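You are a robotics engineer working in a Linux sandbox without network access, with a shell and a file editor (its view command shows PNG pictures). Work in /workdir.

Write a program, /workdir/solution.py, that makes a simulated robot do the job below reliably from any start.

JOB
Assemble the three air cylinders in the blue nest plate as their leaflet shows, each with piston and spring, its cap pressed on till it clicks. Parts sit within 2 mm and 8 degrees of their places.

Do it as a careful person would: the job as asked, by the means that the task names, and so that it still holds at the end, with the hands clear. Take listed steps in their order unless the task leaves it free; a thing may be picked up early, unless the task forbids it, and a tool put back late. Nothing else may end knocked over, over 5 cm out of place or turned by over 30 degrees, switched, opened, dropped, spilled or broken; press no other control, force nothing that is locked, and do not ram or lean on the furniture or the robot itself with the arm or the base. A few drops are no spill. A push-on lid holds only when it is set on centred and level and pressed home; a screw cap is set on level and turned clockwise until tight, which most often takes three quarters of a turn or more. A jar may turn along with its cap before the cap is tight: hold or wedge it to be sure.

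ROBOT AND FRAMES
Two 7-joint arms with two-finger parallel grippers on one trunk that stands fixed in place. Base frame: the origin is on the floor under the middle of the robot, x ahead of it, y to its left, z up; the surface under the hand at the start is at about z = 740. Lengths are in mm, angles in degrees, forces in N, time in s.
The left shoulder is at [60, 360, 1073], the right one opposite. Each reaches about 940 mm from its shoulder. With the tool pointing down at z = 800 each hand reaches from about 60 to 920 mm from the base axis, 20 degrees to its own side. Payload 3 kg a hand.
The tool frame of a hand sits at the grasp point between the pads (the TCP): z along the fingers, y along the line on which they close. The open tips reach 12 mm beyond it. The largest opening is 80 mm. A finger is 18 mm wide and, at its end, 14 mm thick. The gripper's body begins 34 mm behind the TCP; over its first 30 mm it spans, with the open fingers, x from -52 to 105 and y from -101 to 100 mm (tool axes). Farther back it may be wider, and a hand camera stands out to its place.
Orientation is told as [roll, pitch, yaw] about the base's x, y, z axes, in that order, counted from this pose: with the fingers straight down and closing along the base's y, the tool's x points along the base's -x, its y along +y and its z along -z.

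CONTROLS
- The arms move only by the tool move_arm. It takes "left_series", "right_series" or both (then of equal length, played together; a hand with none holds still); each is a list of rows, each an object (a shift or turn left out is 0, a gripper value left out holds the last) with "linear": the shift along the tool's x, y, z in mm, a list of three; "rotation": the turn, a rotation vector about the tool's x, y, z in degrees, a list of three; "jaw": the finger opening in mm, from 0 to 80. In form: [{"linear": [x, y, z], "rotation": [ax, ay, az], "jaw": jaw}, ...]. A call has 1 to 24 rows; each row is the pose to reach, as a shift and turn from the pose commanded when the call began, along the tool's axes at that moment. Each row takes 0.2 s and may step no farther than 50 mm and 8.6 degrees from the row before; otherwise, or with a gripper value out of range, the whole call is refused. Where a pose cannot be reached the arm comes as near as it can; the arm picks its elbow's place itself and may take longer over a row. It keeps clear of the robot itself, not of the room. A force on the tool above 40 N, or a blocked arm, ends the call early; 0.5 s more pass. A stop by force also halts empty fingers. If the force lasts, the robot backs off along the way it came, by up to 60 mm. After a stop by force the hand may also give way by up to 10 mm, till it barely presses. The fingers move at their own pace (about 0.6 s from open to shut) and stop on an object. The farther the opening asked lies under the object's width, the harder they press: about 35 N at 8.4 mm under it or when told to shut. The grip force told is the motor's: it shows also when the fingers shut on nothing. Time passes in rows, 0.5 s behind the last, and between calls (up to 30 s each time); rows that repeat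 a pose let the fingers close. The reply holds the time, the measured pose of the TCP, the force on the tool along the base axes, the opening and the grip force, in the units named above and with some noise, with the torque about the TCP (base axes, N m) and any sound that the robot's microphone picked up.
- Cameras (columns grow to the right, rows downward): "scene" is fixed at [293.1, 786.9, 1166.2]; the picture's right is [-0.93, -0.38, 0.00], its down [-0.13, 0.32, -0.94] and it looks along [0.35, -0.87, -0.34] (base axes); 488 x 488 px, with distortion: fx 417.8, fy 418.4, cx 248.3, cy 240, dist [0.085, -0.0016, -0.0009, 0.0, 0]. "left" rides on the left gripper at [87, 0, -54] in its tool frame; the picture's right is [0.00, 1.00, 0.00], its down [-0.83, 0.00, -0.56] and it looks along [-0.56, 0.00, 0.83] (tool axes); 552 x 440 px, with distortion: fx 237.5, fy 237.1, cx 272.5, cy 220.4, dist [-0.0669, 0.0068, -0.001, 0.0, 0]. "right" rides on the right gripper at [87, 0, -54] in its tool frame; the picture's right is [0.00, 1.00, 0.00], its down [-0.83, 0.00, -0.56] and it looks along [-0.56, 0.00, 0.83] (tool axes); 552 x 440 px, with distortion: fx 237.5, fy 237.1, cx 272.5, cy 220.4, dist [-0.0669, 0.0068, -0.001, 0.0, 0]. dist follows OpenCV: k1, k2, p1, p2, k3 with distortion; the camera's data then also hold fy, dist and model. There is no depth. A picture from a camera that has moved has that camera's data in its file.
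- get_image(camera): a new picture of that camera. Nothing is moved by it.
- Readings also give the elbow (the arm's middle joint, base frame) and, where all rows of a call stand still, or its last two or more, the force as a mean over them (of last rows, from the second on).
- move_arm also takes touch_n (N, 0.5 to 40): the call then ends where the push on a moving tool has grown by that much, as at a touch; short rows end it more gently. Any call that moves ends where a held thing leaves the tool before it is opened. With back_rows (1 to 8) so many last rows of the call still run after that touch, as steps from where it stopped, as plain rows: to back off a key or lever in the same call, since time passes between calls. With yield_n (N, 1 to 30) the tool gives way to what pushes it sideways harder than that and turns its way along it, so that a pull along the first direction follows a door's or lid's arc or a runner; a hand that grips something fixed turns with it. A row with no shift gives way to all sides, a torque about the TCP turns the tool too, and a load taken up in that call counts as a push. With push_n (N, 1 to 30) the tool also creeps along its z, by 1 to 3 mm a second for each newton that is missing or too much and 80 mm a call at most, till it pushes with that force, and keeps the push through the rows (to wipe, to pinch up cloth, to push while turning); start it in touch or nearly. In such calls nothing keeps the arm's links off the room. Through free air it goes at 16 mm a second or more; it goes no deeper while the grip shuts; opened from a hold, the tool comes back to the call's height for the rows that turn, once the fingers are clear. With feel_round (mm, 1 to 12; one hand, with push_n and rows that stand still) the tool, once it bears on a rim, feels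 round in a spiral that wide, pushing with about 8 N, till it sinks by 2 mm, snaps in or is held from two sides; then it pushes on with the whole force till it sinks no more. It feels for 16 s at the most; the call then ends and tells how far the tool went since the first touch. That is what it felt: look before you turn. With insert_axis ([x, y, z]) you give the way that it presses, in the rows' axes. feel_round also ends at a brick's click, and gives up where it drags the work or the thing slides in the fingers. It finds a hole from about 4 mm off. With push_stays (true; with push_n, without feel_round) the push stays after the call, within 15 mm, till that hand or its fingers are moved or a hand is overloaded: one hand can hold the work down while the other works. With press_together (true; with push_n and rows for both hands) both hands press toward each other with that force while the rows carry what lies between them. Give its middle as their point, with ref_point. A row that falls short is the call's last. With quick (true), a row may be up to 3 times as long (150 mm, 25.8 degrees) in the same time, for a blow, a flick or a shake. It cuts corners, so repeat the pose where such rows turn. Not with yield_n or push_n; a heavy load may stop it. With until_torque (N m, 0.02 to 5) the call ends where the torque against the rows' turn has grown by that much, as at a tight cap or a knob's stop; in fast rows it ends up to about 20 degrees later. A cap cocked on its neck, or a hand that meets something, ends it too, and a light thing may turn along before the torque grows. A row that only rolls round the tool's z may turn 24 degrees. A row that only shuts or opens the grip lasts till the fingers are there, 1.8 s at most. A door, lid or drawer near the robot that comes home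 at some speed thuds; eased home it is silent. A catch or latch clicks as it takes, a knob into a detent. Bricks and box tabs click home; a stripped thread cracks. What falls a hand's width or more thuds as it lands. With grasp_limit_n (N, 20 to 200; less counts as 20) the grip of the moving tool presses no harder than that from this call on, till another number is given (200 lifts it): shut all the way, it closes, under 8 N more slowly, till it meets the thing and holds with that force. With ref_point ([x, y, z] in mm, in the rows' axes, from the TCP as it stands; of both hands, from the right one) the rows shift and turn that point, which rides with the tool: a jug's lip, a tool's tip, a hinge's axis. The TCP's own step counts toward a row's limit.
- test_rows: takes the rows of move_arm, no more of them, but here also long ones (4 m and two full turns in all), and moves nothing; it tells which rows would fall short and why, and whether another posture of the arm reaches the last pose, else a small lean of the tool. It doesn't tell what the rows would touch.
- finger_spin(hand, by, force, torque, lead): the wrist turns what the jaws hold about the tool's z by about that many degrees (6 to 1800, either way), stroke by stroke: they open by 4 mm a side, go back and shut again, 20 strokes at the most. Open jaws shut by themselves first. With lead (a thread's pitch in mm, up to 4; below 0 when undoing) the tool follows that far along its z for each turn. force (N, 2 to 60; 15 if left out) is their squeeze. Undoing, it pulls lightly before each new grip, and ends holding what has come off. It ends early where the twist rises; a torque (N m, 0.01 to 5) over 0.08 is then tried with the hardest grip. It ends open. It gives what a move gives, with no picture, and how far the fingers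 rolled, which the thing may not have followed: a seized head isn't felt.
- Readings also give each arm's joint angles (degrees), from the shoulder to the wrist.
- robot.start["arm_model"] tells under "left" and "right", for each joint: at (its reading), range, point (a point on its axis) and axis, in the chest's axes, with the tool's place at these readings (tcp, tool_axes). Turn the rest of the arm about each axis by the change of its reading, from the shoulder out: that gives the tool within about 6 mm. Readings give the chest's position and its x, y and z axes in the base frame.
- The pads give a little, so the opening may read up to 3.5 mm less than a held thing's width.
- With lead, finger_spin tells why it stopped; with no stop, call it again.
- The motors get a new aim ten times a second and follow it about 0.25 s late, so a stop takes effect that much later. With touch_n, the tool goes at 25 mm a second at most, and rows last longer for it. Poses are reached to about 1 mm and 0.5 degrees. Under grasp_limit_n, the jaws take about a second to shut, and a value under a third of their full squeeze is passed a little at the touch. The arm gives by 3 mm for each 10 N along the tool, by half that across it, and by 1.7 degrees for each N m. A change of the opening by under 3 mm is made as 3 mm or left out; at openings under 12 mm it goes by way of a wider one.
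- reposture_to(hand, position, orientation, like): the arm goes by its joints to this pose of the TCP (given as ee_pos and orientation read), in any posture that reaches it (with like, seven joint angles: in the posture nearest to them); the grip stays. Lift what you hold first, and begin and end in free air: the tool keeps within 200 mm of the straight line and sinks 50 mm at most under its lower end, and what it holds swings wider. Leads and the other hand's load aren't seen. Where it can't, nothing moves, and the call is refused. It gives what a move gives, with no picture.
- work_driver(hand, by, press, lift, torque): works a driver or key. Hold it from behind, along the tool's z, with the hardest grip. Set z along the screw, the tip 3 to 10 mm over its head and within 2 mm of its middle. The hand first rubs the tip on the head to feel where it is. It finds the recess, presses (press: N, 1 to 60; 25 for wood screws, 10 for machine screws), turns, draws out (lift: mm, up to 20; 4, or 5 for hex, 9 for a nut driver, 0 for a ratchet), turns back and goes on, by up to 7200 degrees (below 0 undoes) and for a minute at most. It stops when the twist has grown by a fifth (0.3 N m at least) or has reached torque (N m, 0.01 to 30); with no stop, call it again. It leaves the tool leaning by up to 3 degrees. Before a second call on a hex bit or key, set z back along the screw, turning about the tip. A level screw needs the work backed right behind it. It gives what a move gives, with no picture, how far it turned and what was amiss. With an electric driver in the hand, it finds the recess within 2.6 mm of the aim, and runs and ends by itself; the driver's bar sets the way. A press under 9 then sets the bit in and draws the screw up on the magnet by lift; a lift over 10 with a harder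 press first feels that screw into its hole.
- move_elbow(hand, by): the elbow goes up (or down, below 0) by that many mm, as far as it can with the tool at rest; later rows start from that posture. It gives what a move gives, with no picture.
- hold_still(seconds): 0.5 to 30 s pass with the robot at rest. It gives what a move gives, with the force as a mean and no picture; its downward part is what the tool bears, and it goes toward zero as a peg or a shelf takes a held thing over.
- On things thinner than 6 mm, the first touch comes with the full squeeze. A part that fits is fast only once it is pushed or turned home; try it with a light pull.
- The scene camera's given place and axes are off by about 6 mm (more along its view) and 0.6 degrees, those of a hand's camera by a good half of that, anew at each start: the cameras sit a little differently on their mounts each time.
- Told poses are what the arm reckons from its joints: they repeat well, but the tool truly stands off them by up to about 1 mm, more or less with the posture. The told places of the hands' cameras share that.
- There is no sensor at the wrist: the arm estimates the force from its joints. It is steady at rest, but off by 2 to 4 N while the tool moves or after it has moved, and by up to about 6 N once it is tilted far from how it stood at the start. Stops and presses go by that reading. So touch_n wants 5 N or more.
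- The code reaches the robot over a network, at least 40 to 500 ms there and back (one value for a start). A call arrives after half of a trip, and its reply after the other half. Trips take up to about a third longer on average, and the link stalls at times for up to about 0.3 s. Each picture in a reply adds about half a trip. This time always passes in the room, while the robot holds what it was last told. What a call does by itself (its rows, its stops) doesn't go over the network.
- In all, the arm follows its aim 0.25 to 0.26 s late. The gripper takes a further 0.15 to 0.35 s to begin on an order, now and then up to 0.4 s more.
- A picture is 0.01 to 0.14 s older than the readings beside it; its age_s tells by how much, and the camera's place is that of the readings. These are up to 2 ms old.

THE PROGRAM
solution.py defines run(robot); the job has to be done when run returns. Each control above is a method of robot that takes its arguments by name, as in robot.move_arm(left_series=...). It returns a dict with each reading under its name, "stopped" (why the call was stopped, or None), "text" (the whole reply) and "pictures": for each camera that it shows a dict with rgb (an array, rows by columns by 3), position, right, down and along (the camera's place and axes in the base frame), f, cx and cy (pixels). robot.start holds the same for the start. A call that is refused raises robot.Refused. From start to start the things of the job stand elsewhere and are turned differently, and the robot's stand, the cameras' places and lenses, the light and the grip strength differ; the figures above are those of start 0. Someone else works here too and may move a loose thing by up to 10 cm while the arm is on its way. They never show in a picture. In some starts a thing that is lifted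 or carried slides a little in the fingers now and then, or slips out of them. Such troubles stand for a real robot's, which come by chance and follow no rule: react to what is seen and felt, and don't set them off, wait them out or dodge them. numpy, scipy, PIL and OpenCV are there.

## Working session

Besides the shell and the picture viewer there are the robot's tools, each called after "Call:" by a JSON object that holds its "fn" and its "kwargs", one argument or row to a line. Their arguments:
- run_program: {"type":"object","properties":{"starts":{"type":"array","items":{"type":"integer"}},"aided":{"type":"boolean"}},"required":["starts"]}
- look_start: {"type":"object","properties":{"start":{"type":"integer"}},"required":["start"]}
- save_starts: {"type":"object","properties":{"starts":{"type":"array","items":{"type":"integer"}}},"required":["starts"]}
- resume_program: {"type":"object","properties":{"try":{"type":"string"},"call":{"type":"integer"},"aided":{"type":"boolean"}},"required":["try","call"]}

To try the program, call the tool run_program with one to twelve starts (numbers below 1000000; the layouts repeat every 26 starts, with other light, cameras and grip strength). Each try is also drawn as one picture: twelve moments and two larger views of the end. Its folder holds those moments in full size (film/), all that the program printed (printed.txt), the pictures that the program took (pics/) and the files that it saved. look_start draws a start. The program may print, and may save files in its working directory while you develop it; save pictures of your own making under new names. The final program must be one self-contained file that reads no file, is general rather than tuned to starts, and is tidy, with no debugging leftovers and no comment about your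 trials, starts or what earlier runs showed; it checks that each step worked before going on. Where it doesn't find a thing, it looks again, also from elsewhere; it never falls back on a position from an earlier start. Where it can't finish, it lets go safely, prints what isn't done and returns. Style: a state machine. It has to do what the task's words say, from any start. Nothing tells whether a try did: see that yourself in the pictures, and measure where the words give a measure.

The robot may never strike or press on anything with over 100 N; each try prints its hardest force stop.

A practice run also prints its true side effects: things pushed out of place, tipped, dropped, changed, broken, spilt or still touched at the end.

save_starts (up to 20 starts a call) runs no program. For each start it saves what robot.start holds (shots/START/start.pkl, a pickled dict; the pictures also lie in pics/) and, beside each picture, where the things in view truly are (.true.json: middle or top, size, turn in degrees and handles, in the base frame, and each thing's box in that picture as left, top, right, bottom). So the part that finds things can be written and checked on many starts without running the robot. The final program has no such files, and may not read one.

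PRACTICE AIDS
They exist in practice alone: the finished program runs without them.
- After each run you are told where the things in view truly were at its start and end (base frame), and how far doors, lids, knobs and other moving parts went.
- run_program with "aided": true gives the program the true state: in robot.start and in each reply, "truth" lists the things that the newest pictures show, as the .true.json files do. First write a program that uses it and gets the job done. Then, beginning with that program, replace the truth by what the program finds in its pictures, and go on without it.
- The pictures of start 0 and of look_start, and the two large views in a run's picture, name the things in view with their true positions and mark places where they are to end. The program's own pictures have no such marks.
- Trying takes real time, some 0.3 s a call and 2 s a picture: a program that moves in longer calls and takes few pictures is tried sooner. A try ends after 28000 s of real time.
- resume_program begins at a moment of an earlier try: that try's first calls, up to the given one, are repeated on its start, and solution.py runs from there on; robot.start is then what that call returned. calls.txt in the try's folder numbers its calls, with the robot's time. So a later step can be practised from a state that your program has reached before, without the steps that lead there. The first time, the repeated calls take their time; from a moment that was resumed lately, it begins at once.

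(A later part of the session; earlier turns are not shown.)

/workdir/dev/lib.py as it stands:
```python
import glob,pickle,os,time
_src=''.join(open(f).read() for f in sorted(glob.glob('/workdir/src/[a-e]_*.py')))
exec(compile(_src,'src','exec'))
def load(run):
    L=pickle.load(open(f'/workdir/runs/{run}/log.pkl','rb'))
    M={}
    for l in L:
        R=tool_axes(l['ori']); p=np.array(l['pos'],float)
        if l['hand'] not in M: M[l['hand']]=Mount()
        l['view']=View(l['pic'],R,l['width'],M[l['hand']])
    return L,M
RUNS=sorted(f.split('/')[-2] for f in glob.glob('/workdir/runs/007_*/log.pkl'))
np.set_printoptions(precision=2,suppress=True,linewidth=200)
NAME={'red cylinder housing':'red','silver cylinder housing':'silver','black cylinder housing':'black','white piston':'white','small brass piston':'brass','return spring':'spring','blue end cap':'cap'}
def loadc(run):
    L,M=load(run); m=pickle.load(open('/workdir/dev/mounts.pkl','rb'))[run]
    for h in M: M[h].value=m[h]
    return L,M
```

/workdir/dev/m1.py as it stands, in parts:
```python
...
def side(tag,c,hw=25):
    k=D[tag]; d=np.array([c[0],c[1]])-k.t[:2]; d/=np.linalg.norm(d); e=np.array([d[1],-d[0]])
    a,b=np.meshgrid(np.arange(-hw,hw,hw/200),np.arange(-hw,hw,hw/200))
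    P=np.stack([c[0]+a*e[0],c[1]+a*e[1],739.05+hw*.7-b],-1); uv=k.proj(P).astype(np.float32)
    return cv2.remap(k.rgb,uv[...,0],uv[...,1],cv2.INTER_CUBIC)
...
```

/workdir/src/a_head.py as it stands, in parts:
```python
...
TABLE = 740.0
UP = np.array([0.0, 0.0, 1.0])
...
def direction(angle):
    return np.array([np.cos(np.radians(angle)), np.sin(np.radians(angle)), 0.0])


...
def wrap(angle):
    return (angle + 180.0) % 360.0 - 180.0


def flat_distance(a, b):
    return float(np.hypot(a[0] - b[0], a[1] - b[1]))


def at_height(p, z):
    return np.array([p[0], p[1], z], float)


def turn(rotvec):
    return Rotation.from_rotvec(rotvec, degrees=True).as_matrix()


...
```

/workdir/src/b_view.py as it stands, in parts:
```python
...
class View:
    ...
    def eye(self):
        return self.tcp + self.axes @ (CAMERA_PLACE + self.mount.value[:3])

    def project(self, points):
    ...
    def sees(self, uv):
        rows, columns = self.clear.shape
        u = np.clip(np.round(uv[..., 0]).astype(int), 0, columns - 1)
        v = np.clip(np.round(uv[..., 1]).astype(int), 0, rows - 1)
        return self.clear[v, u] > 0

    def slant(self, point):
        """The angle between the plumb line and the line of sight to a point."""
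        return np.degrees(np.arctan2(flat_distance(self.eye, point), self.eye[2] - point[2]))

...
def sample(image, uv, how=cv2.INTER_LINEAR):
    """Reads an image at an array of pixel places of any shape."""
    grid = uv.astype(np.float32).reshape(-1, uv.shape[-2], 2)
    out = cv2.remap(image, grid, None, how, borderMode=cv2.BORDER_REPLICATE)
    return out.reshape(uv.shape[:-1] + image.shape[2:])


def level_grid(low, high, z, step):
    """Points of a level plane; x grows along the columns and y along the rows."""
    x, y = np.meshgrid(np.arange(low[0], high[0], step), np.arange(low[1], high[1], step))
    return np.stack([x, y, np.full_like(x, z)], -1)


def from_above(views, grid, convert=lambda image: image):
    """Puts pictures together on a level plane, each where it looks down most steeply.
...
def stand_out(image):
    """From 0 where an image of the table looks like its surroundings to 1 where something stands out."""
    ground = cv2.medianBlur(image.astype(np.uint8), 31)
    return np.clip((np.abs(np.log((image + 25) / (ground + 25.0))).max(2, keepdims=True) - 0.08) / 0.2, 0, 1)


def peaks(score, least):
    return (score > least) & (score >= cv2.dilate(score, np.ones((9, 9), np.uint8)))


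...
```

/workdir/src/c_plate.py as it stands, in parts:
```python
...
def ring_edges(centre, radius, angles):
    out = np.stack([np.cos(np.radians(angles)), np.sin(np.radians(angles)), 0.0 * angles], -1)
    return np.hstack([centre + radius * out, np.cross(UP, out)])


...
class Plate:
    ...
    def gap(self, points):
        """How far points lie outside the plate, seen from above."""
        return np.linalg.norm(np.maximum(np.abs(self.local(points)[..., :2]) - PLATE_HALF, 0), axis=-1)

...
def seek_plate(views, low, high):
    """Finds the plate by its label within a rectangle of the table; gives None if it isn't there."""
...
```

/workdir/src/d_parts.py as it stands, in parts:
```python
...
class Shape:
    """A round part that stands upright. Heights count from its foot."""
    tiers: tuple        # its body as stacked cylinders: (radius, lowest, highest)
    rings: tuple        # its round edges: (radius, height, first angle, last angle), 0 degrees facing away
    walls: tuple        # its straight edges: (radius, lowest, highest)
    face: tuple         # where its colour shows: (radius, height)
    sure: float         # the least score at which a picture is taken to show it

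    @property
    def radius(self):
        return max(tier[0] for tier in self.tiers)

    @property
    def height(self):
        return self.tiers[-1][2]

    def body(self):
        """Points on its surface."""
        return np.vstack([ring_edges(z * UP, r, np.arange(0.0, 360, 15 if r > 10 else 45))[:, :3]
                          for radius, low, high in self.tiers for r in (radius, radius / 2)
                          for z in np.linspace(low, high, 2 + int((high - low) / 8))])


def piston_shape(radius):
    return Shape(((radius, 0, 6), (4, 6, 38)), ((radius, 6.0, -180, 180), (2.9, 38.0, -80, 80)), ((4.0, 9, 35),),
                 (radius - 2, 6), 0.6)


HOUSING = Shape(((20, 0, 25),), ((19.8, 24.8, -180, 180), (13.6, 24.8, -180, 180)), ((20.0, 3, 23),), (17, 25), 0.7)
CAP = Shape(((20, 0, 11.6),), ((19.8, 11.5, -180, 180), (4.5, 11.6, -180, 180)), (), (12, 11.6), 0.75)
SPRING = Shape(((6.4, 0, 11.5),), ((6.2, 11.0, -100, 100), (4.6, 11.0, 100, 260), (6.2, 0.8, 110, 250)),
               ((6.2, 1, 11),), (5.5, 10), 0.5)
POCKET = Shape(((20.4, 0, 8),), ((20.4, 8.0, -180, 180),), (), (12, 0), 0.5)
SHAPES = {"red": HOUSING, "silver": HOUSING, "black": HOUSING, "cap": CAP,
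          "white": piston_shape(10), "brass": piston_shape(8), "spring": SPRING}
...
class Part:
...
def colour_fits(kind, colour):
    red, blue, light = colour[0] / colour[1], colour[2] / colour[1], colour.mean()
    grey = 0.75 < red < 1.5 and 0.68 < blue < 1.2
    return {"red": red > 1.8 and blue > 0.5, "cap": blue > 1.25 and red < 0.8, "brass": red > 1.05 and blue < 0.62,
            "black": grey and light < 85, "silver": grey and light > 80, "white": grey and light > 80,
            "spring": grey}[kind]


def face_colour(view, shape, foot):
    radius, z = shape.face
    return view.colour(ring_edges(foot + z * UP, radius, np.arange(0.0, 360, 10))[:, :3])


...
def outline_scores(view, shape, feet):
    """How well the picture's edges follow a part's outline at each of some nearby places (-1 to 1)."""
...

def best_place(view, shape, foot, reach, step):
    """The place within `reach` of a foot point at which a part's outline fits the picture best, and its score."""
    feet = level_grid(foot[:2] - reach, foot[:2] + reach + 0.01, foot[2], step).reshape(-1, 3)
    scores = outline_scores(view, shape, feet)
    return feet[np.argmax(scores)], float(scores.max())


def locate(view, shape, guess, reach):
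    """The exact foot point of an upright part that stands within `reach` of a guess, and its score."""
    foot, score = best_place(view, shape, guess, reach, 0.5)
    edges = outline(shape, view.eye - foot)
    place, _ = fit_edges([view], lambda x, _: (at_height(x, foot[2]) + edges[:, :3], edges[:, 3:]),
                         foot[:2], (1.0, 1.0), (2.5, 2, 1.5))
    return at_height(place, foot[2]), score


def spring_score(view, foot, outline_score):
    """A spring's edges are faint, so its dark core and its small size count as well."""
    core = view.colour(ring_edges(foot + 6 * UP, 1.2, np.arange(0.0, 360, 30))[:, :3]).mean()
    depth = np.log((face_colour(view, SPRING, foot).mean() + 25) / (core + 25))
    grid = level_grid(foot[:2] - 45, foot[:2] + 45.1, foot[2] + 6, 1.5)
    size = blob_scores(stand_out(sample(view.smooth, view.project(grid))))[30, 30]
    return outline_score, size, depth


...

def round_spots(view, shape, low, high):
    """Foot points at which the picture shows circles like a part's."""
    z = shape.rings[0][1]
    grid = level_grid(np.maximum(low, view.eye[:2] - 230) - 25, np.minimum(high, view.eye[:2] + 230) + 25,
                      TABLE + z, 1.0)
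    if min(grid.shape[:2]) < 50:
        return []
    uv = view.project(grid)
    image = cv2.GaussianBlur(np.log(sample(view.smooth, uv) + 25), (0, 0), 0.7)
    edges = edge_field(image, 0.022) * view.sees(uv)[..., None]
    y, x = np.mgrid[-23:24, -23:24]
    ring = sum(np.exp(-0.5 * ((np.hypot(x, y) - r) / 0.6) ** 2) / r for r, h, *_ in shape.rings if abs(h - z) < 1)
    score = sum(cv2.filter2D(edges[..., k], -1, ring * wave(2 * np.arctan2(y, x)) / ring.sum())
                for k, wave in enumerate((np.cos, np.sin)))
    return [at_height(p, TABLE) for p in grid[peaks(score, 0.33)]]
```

View /tmp/s.png

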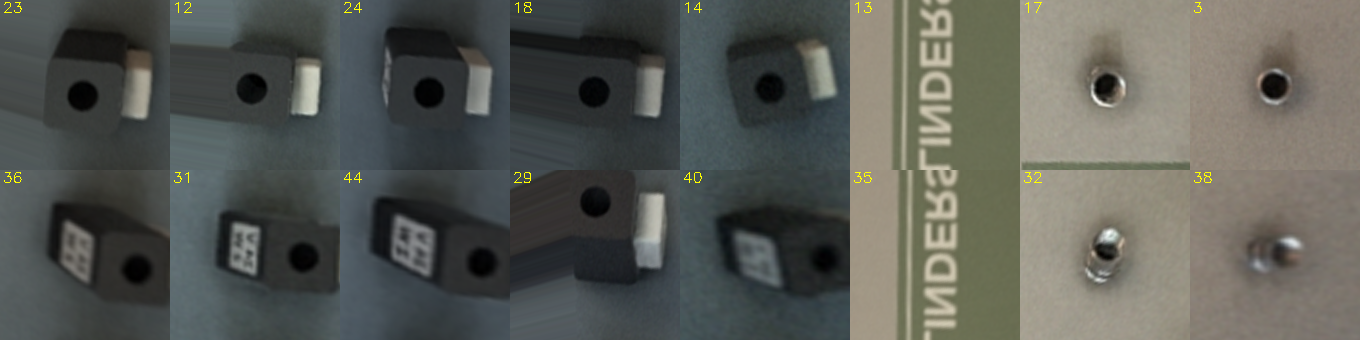

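```bash
cd /workdir; python3 - <<'EOF'
s=open('src/d_parts.py').read()
a=s.index("def spring_score"); b=s.index("def round_spots")
s=s[:a]+s[b:]
s=s.replace('''def best_place(view, shape, foot, reach, step):
    """The place within `reach` of a foot point at which a part's outline fits the picture best, and its score."""
    feet = level_grid(foot[:2] - reach, foot[:2] + reach + 0.01, foot[2], step).reshape(-1, 3)
    scores = outline_scores(view, shape, feet)
    return feet[np.argmax(scores)], float(scores.max())
''','''def coil_scores(view, feet):
    """How much each place shows a spring's dark core within a glinting rim (-1 to 1)."""
    def light(radius, z):
        ring = ring_edges(z * UP, radius, np.arange(0.0, 360, 15))[:, :3]
        return np.log(sample(view.smooth, view.project(feet[:, None] + ring)).mean(-1) + 25)

    core, rim, around = light(1.2, 6), light(5.3, 10.5), light(10, 7)
    glint = np.percentile(rim, 90, axis=1) - np.median(around, axis=1)
    return np.clip(np.minimum(rim.mean(1) - core.mean(1), 1.5 * rim.std(1) + 2 * glint), -1, 1)


def best_place(views, shape, guess, reach, step):
    """The foot point within `reach` of a guess at which a part fits the pictures best, and its score."""
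    feet = level_grid(guess[:2] - reach, guess[:2] + reach + 0.01, guess[2], step).reshape(-1, 3)
    scores = [outline_scores(view, shape, feet) for view in views]
    if shape is SPRING:
        scores = [0.7 * score + 0.3 * coil_scores(view, feet) for view, score in zip(views, scores)]
    scores = np.average(scores, 0, [np.cos(np.radians(view.slant(guess))) ** 8 for view in views])
    return feet[np.argmax(scores)], float(scores.max())
''').replace("best_place(view, shape, guess, reach, 0.5)","best_place([view], shape, guess, reach, 0.5)")
s+='''

def dark_specks(image):
    """How much darker each place of an image of the table (1.5 mm a pixel) is than a ring close around it."""
    radius = 1.5 * np.hypot(*np.mgrid[-5:6, -5:6])
    inner, outer = radius < 2.5, (radius > 4.4) & (radius < 7.5)
    return cv2.filter2D(np.log(image.mean(2) + 25), -1, outer / outer.sum() - inner / inner.sum())[..., None]


def small_blobs(image):
    """How much each place of an image of the table (1.5 mm a pixel) is like a small thing on bare ground."""
    radius = 1.5 * np.hypot(*np.mgrid[-12:13, -12:13])
    inner, outer = radius < 5.5, (radius > 12) & (radius < 18)
    return cv2.filter2D(stand_out(image), -1, inner / inner.sum() - outer / outer.sum())[..., None]


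def find_parts(views, low, high, is_open):
    """The upright parts that the pictures show within a rectangle, where `is_open` allows them to stand."""
    grid = level_grid(np.array(low) - 30, np.array(high) + 30, TABLE + 6, 1.5)
    cues = from_above(views, grid, lambda image: np.dstack([dark_specks(image), small_blobs(image)]))
    small = [at_height(p, TABLE) for p in grid[peaks(cues[..., 0], 0.12) | peaks(cues[..., 1], 0.3)]]
    round_ones = {shape: [p for view in views for p in round_spots(view, shape, low, high)]
                  for shape in (HOUSING, CAP, SHAPES["white"])}
    parts = []
    for kinds in (("cap",), ("red", "black", "silver"), ("white",), ("brass",), ("spring",)):
        shape = SHAPES[kinds[0]]
        tried, found = [], []
        for spot in round_ones.get(shape, []) + (small if shape.radius < 15 else []):
            inside = np.all(spot[:2] > low) and np.all(spot[:2] < high) and is_open(spot)
            near = [view for view in views if inside and view.sees_around(spot + 6 * UP, shape.radius / 2)]
            if not near or any(flat_distance(spot, other) < 3 for other in tried):
                continue
            tried.append(spot)
            near = sorted(near, key=lambda view: view.slant(spot))[:3]
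            foot, score = best_place(near, shape, spot, 5, 1.0)
            colour = face_colour(near[0], shape, foot)
            found += [Part(kind, foot, score) for kind in kinds if colour_fits(kind, colour)][:1]
        for part in sorted(found, key=lambda part: -part.score):
            apart = all(flat_distance(part.foot, p.foot) > part.shape.radius + p.shape.radius - 1 for p in parts)
            if apart and part.score > shape.likely:
                parts.append(part)
    return parts


# ---------------------------------------------------------------- the leaflet

@dataclass
class Leaflet:
    """The leaflet leans back from its lower edge: the middle of that edge, and the bearing away from the robot."""
    foot: np.ndarray
    yaw: float

    def covers(self, point):
        beyond, beside, _ = (point - self.foot) @ turn(self.yaw * UP)
        return beyond > -4 and abs(beside) < 225

    def body(self):
        beside, up = np.meshgrid(np.arange(-228.0, 229, 12), np.arange(0.0, 280, 12))
        return self.foot + np.stack([0.55 * up - 4, beside, up], -1).reshape(-1, 3) @ turn(self.yaw * UP).T


def find_leaflet(views):
    """Finds the leaflet's lower edge: the longest straight step from dark to white across the table's far side."""
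    step = 4.0
    grid = level_grid((660, -560), (1000, 660), TABLE, step)
    white = np.log(from_above(views, grid).min(2) + 25)
    matches = []
    for yaw in np.arange(-16.0, 16.1, 1.0):
        beyond, beside, _ = np.moveaxis(level_grid((-88, -216), (88.1, 216.1), 0.0, step) @ turn(yaw * UP), -1, 0)
        kernel = np.sign(beyond) * (np.abs(beyond) < 20) * (np.abs(beside) < 210)
        score = cv2.filter2D(white, -1, kernel / np.abs(kernel).sum(), borderType=cv2.BORDER_REPLICATE)
        _, best, _, (column, row) = cv2.minMaxLoc(score[50:-50, 10:-10])
        matches.append((best, yaw, grid[row + 50, column + 10]))
    best, yaw, foot = max(matches, key=lambda match: match[0])
    return Leaflet(foot, yaw)
'''
s=s.replace('''    sure: float         # the least score at which a picture is taken to show it
''','''    likely: float       # the least score at which a place is worth a closer look
    sure: float         # the least score at which a close picture is taken to show it
''').replace("(radius - 2, 6), 0.6)","(radius - 2, 6), 0.55, 0.6)").replace("(17, 25), 0.7)","(17, 25), 0.7, 0.7)").replace("(12, 11.6), 0.75)","(12, 11.6), 0.75, 0.75)").replace("(5.5, 10), 0.5)","(5.5, 10), 0.3, 0.5)").replace("(12, 0), 0.5)","(12, 0), 0.5, 0.5)")
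open('src/d_parts.py','w').write(s)
s=open('src/b_view.py').read()
s=s.replace('''    def slant(self''','''    def sees_around(self, point, radius):
        return self.sees(self.project(point + radius * np.array([direction(a) for a in range(0, 360, 90)]))).all()

    def slant(self''')
open('src/b_view.py','w').write(s)
EOF
cd dev; cat > t_find.py <<'EOF'
from lib import *
cl=[]
for run in RUNS:
    L,M=loadc(run); T={}
    for l in L:
        if l['tag']!='survey': continue
        for t in l['truth']: T[(t['name'],tuple(t['centre']))]=t
    T=list(T.values()); t0=time.time()
    S=[l['view'] for l in L if l['tag']=='survey']
    lf=find_leaflet(S); tl=[t for t in T if 'leaflet' in t['name']][0]
    pl=seek_plate(S,(300,-450),(850,550)); tp=[t for t in T if 'nest' in t['name']][0]; t1=time.time()
    P=find_parts(S,(290,-480),(900,600),lambda p: pl.gap(p)>4 and not lf.covers(p))
    print(run,'leaf',(lf.foot-tl['centre'])[:2]+[96.5,0],lf.yaw-tl['yaw']-90,'plate',(pl.centre-tp['centre'])[:2],wrap(pl.yaw-tp['yaw']),'%.1f %.1f'%(t1-t0,time.time()-t1))
    good=[];bad=[]
    for p in P:
        ok=any(NAME.get(t['name'])==p.kind and flat_distance(t['centre'],p.foot)<4 for t in T)
        (good if ok else bad).append('%s %.2f'%(p.kind[:3],p.score)+('' if ok else str(p.foot[:2].astype(int))))
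    print('  ',len(good),*good); print('   BAD',len(bad),*bad[:5])
    for l in L:
        if l['tag']=='close return spring':
            t=min([t for t in l['truth'] if t['name']=='return spring'] or [dict(centre=[600,0])],key=lambda t:flat_distance(t['centre'],l['pos']))
            f=at_height(t['centre'],TABLE); v=l['view']
            if v.slant(f)<45: 
                g,s=locate(v,SPRING,f,4); cl.append((s,v.slant(f),*(g-f)[:2]))
cl=np.array(cl); print(cl[np.argsort(cl[:,0])][:8])
EOF
python3 t_find.py
```

```text
007_start26 leaf [5.5 5. ] 0.0 plate [-1.  0.] -1.0 6.4 14.1
   12 cap 0.94 cap 0.94 cap 0.93 red 0.94 sil 0.90 bla 0.87 whi 0.90 whi 0.87 bra 0.78 spr 0.78 spr 0.65 spr 0.65
   BAD 10 bra 0.61[697 476] spr 0.50[666 558] spr 0.45[690 565] spr 0.43[630 558] spr 0.42[542 -34]
007_start30 leaf [6.5 0. ] -1.0 plate [-1.  1.] 0.0 6.4 10.3
   12 cap 0.94 cap 0.93 cap 0.93 red 0.92 bla 0.85 sil 0.80 whi 0.90 whi 0.88 bra 0.74 spr 0.49 spr 0.46 spr 0.42
   BAD 9 spr 0.45[634 561] spr 0.39[543 165] spr 0.33[747 537] spr 0.33[623 556] spr 0.33[541 132]
007_start32 leaf [7.5 1. ] 0.0 plate [ 2. -1.] 1.0 6.0 11.3
   12 cap 0.96 cap 0.96 cap 0.93 red 0.93 bla 0.88 sil 0.86 whi 0.92 whi 0.83 bra 0.85 spr 0.79 spr 0.64 spr 0.58
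   BAD 6 spr 0.49[637 573] spr 0.42[637 507] spr 0.41[544 116] spr 0.41[544 162] spr 0.38[773 511]
007_start35 leaf [ 5.5 -3. ] 1.0 plate [-1.  0.] -1.0 6.4 10.2
   12 cap 0.94 cap 0.94 cap 0.93 red 0.92 bla 0.89 sil 0.87 whi 0.90 whi 0.90 bra 0.79 spr 0.79 spr 0.71 spr 0.51
   BAD 4 spr 0.51[690 585] spr 0.47[688 520] spr 0.47[690 453] spr 0.32[683 568]
007_start41 leaf [ 6.5 12. ] 0.0 plate [ 1. -1.] -1.0 5.8 10.3
   12 cap 0.96 cap 0.95 cap 0.94 red 0.94 bla 0.93 sil 0.93 whi 0.92 whi 0.79 bra 0.73 spr 0.70 spr 0.62 spr 0.56
   BAD 7 spr 0.53[689 573] spr 0.45[691 509] spr 0.40[592 115] spr 0.34[592 140] spr 0.31[844 527]
007_start42 leaf [ 4.5 -4. ] 0.0 plate [ 1. -2.] -2.0 5.9 8.8
   12 cap 0.95 cap 0.94 cap 0.94 sil 0.93 bla 0.91 red 0.88 whi 0.89 whi 0.87 bra 0.85 spr 0.78 spr 0.70 spr 0.69
   BAD 3 spr 0.57[597 562] spr 0.37[728 587] spr 0.35[577 554]
007_start46 leaf [ 6.5 -2. ] -1.0 plate [1. 1.] 0.0 5.8 10.1
   12 cap 0.96 cap 0.96 cap 0.95 sil 0.95 red 0.94 bla 0.86 whi 0.93 whi 0.92 bra 0.74 spr 0.80 spr 0.67 spr 0.61
   BAD 4 spr 0.50[594 563] spr 0.37[576 555] spr 0.35[725 587] spr 0.31[497 188]
007_start49 leaf [4.5 0. ] 0.0 plate [-2. -1.] 0.0 6.3 9.9
   10 cap 0.94 cap 0.94 cap 0.90 red 0.94 sil 0.92 bla 0.90 whi 0.91 whi 0.89 bra 0.75 spr 0.44
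   BAD 6 whi 0.55[525 -40] spr 0.54[691 560] spr 0.35[590 164] spr 0.35[591 151] spr 0.32[855 560]
[[ 0.32 43.82  0.59  0.19]
 [ 0.39 42.64  0.24  0.08]
 [ 0.39 42.8   0.56 -0.11]
 [ 0.43 42.64  2.06  3.26]
 [ 0.44 42.61 -0.33 -1.29]
 [ 0.45 43.67  0.15 -1.74]
 [ 0.45 43.75  1.41 -0.7 ]
 [ 0.46 42.71 -0.3  -0.1 ]]
```

```bash
cd /workdir; sed -i 's/(radius - 2, 6), 0.55, 0.6)/(radius - 2, 6), 0.64, 0.64)/; s/0.55 \* up - 4/0.55 * up - 7/' src/d_parts.py; cd dev; cat > t_coil.py <<'EOF'
from lib import *
import collections
R=collections.defaultdict(list)
for run in RUNS:
    L,M=loadc(run)
    for l in L:
        v=l['view']
        for t in l['truth']:
            if t['name'] not in('return spring','solenoid coil'): continue
            c=at_height(t['centre'],TABLE); 
            if t['name'][0]=='s':
                top=c+28*UP; c=at_height(v.eye+(top-v.eye)*(v.eye[2]-751)/(v.eye[2]-768),TABLE)
            if v.slant(c)>40 or not v.sees_around(c+6*UP,8): continue
            f,s=best_place([v],SPRING,c,3 if t['name'][0]=='r' else 9,.5)
            def light(radius, z):
                ring = ring_edges(z * UP, radius, np.arange(0.0, 360, 15))[:, :3]
                return np.log(sample(v.smooth, v.project(f[None,None] + ring)).mean(-1) + 25)[0]
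            core, rim, around,far = light(1.2, 6), light(5.3, 10.5), light(10, 7),light(24,0)
            R[t['name'],int(v.slant(c)>27)].append((s,outline_scores(v,SPRING,f[None])[0],rim.mean()-core.mean(),rim.std(),np.percentile(rim,90)-np.median(around),np.percentile(rim,90)-np.median(far),np.percentile(rim,90)))
for k,v in sorted(R.items()):
    print(k,len(v)); print(np.percentile(v,[0,10,50,90,100],axis=0))
L,M=loadc('007_start49'); S=[l['view'] for l in L if l['tag']=='survey']
for c in {tuple(t['centre']) for l in L for t in l['truth'] if t['name']=='return spring'}:
    p=at_height(c,TABLE); near=sorted([v for v in S if v.sees_around(p+6*UP,3)],key=lambda v:v.slant(p))[:3]
    f,s=best_place(near,SPRING,p,5,1); print(c,f-p,s,[int(v.slant(p)) for v in near],face_colour(near[0],SPRING,f))
EOF
python3 t_coil.py
```

```text
('return spring', 0) 47
[[0.65 0.51 1.08 0.16 0.23 0.07 4.99]
 [0.72 0.62 1.17 0.23 0.35 0.16 5.11]
 [0.86 0.81 1.4  0.27 0.72 0.55 5.32]
 [0.92 0.89 1.54 0.32 0.85 0.7  5.52]
 [0.93 0.9  1.61 0.4  0.88 0.72 5.55]]
('return spring', 1) 74
[[0.38 0.3  0.31 0.14 0.15 0.04 4.69]
 [0.47 0.42 0.48 0.18 0.37 0.2  4.94]
 [0.65 0.61 0.84 0.26 0.59 0.44 5.22]
 [0.8  0.73 1.26 0.32 0.75 0.6  5.41]
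 [0.89 0.84 1.55 0.38 0.85 0.68 5.49]]
('solenoid coil', 0) 2
[[ 0.55  0.62  0.5   0.27 -0.01 -0.41  4.26]
 [ 0.56  0.63  0.52  0.28 -0.01 -0.39  4.27]
 [ 0.61  0.67  0.57  0.32 -0.01 -0.3   4.29]
 [ 0.65  0.72  0.62  0.36 -0.01 -0.2   4.31]
 [ 0.66  0.73  0.63  0.37 -0.01 -0.18  4.32]]
('solenoid coil', 1) 9
[[ 0.49  0.58  0.17  0.16 -0.08 -0.37  4.02]
 [ 0.53  0.66  0.19  0.19 -0.05 -0.34  4.04]
 [ 0.58  0.71  0.25  0.21 -0.03 -0.29  4.2 ]
 [ 0.6   0.76  0.4   0.3  -0.03 -0.26  4.28]
 [ 0.64  0.77  0.45  0.33 -0.02 -0.25  4.3 ]]
(787.0, 33.0, 746.0) [-1. -1.  0.] 0.4276187916080249 [34, 38, 52] [89.5 87.  81. ]
(525.0, -41.0, 746.0) [-2.  2.  0.] 0.596597429088994 [3, 38, 39] [113.5 104.   95.5]
(839.0, 115.0, 746.0) [ 2. -5.  0.] 0.24429102408076156 [41, 48, 51] [83. 89. 71.]
```

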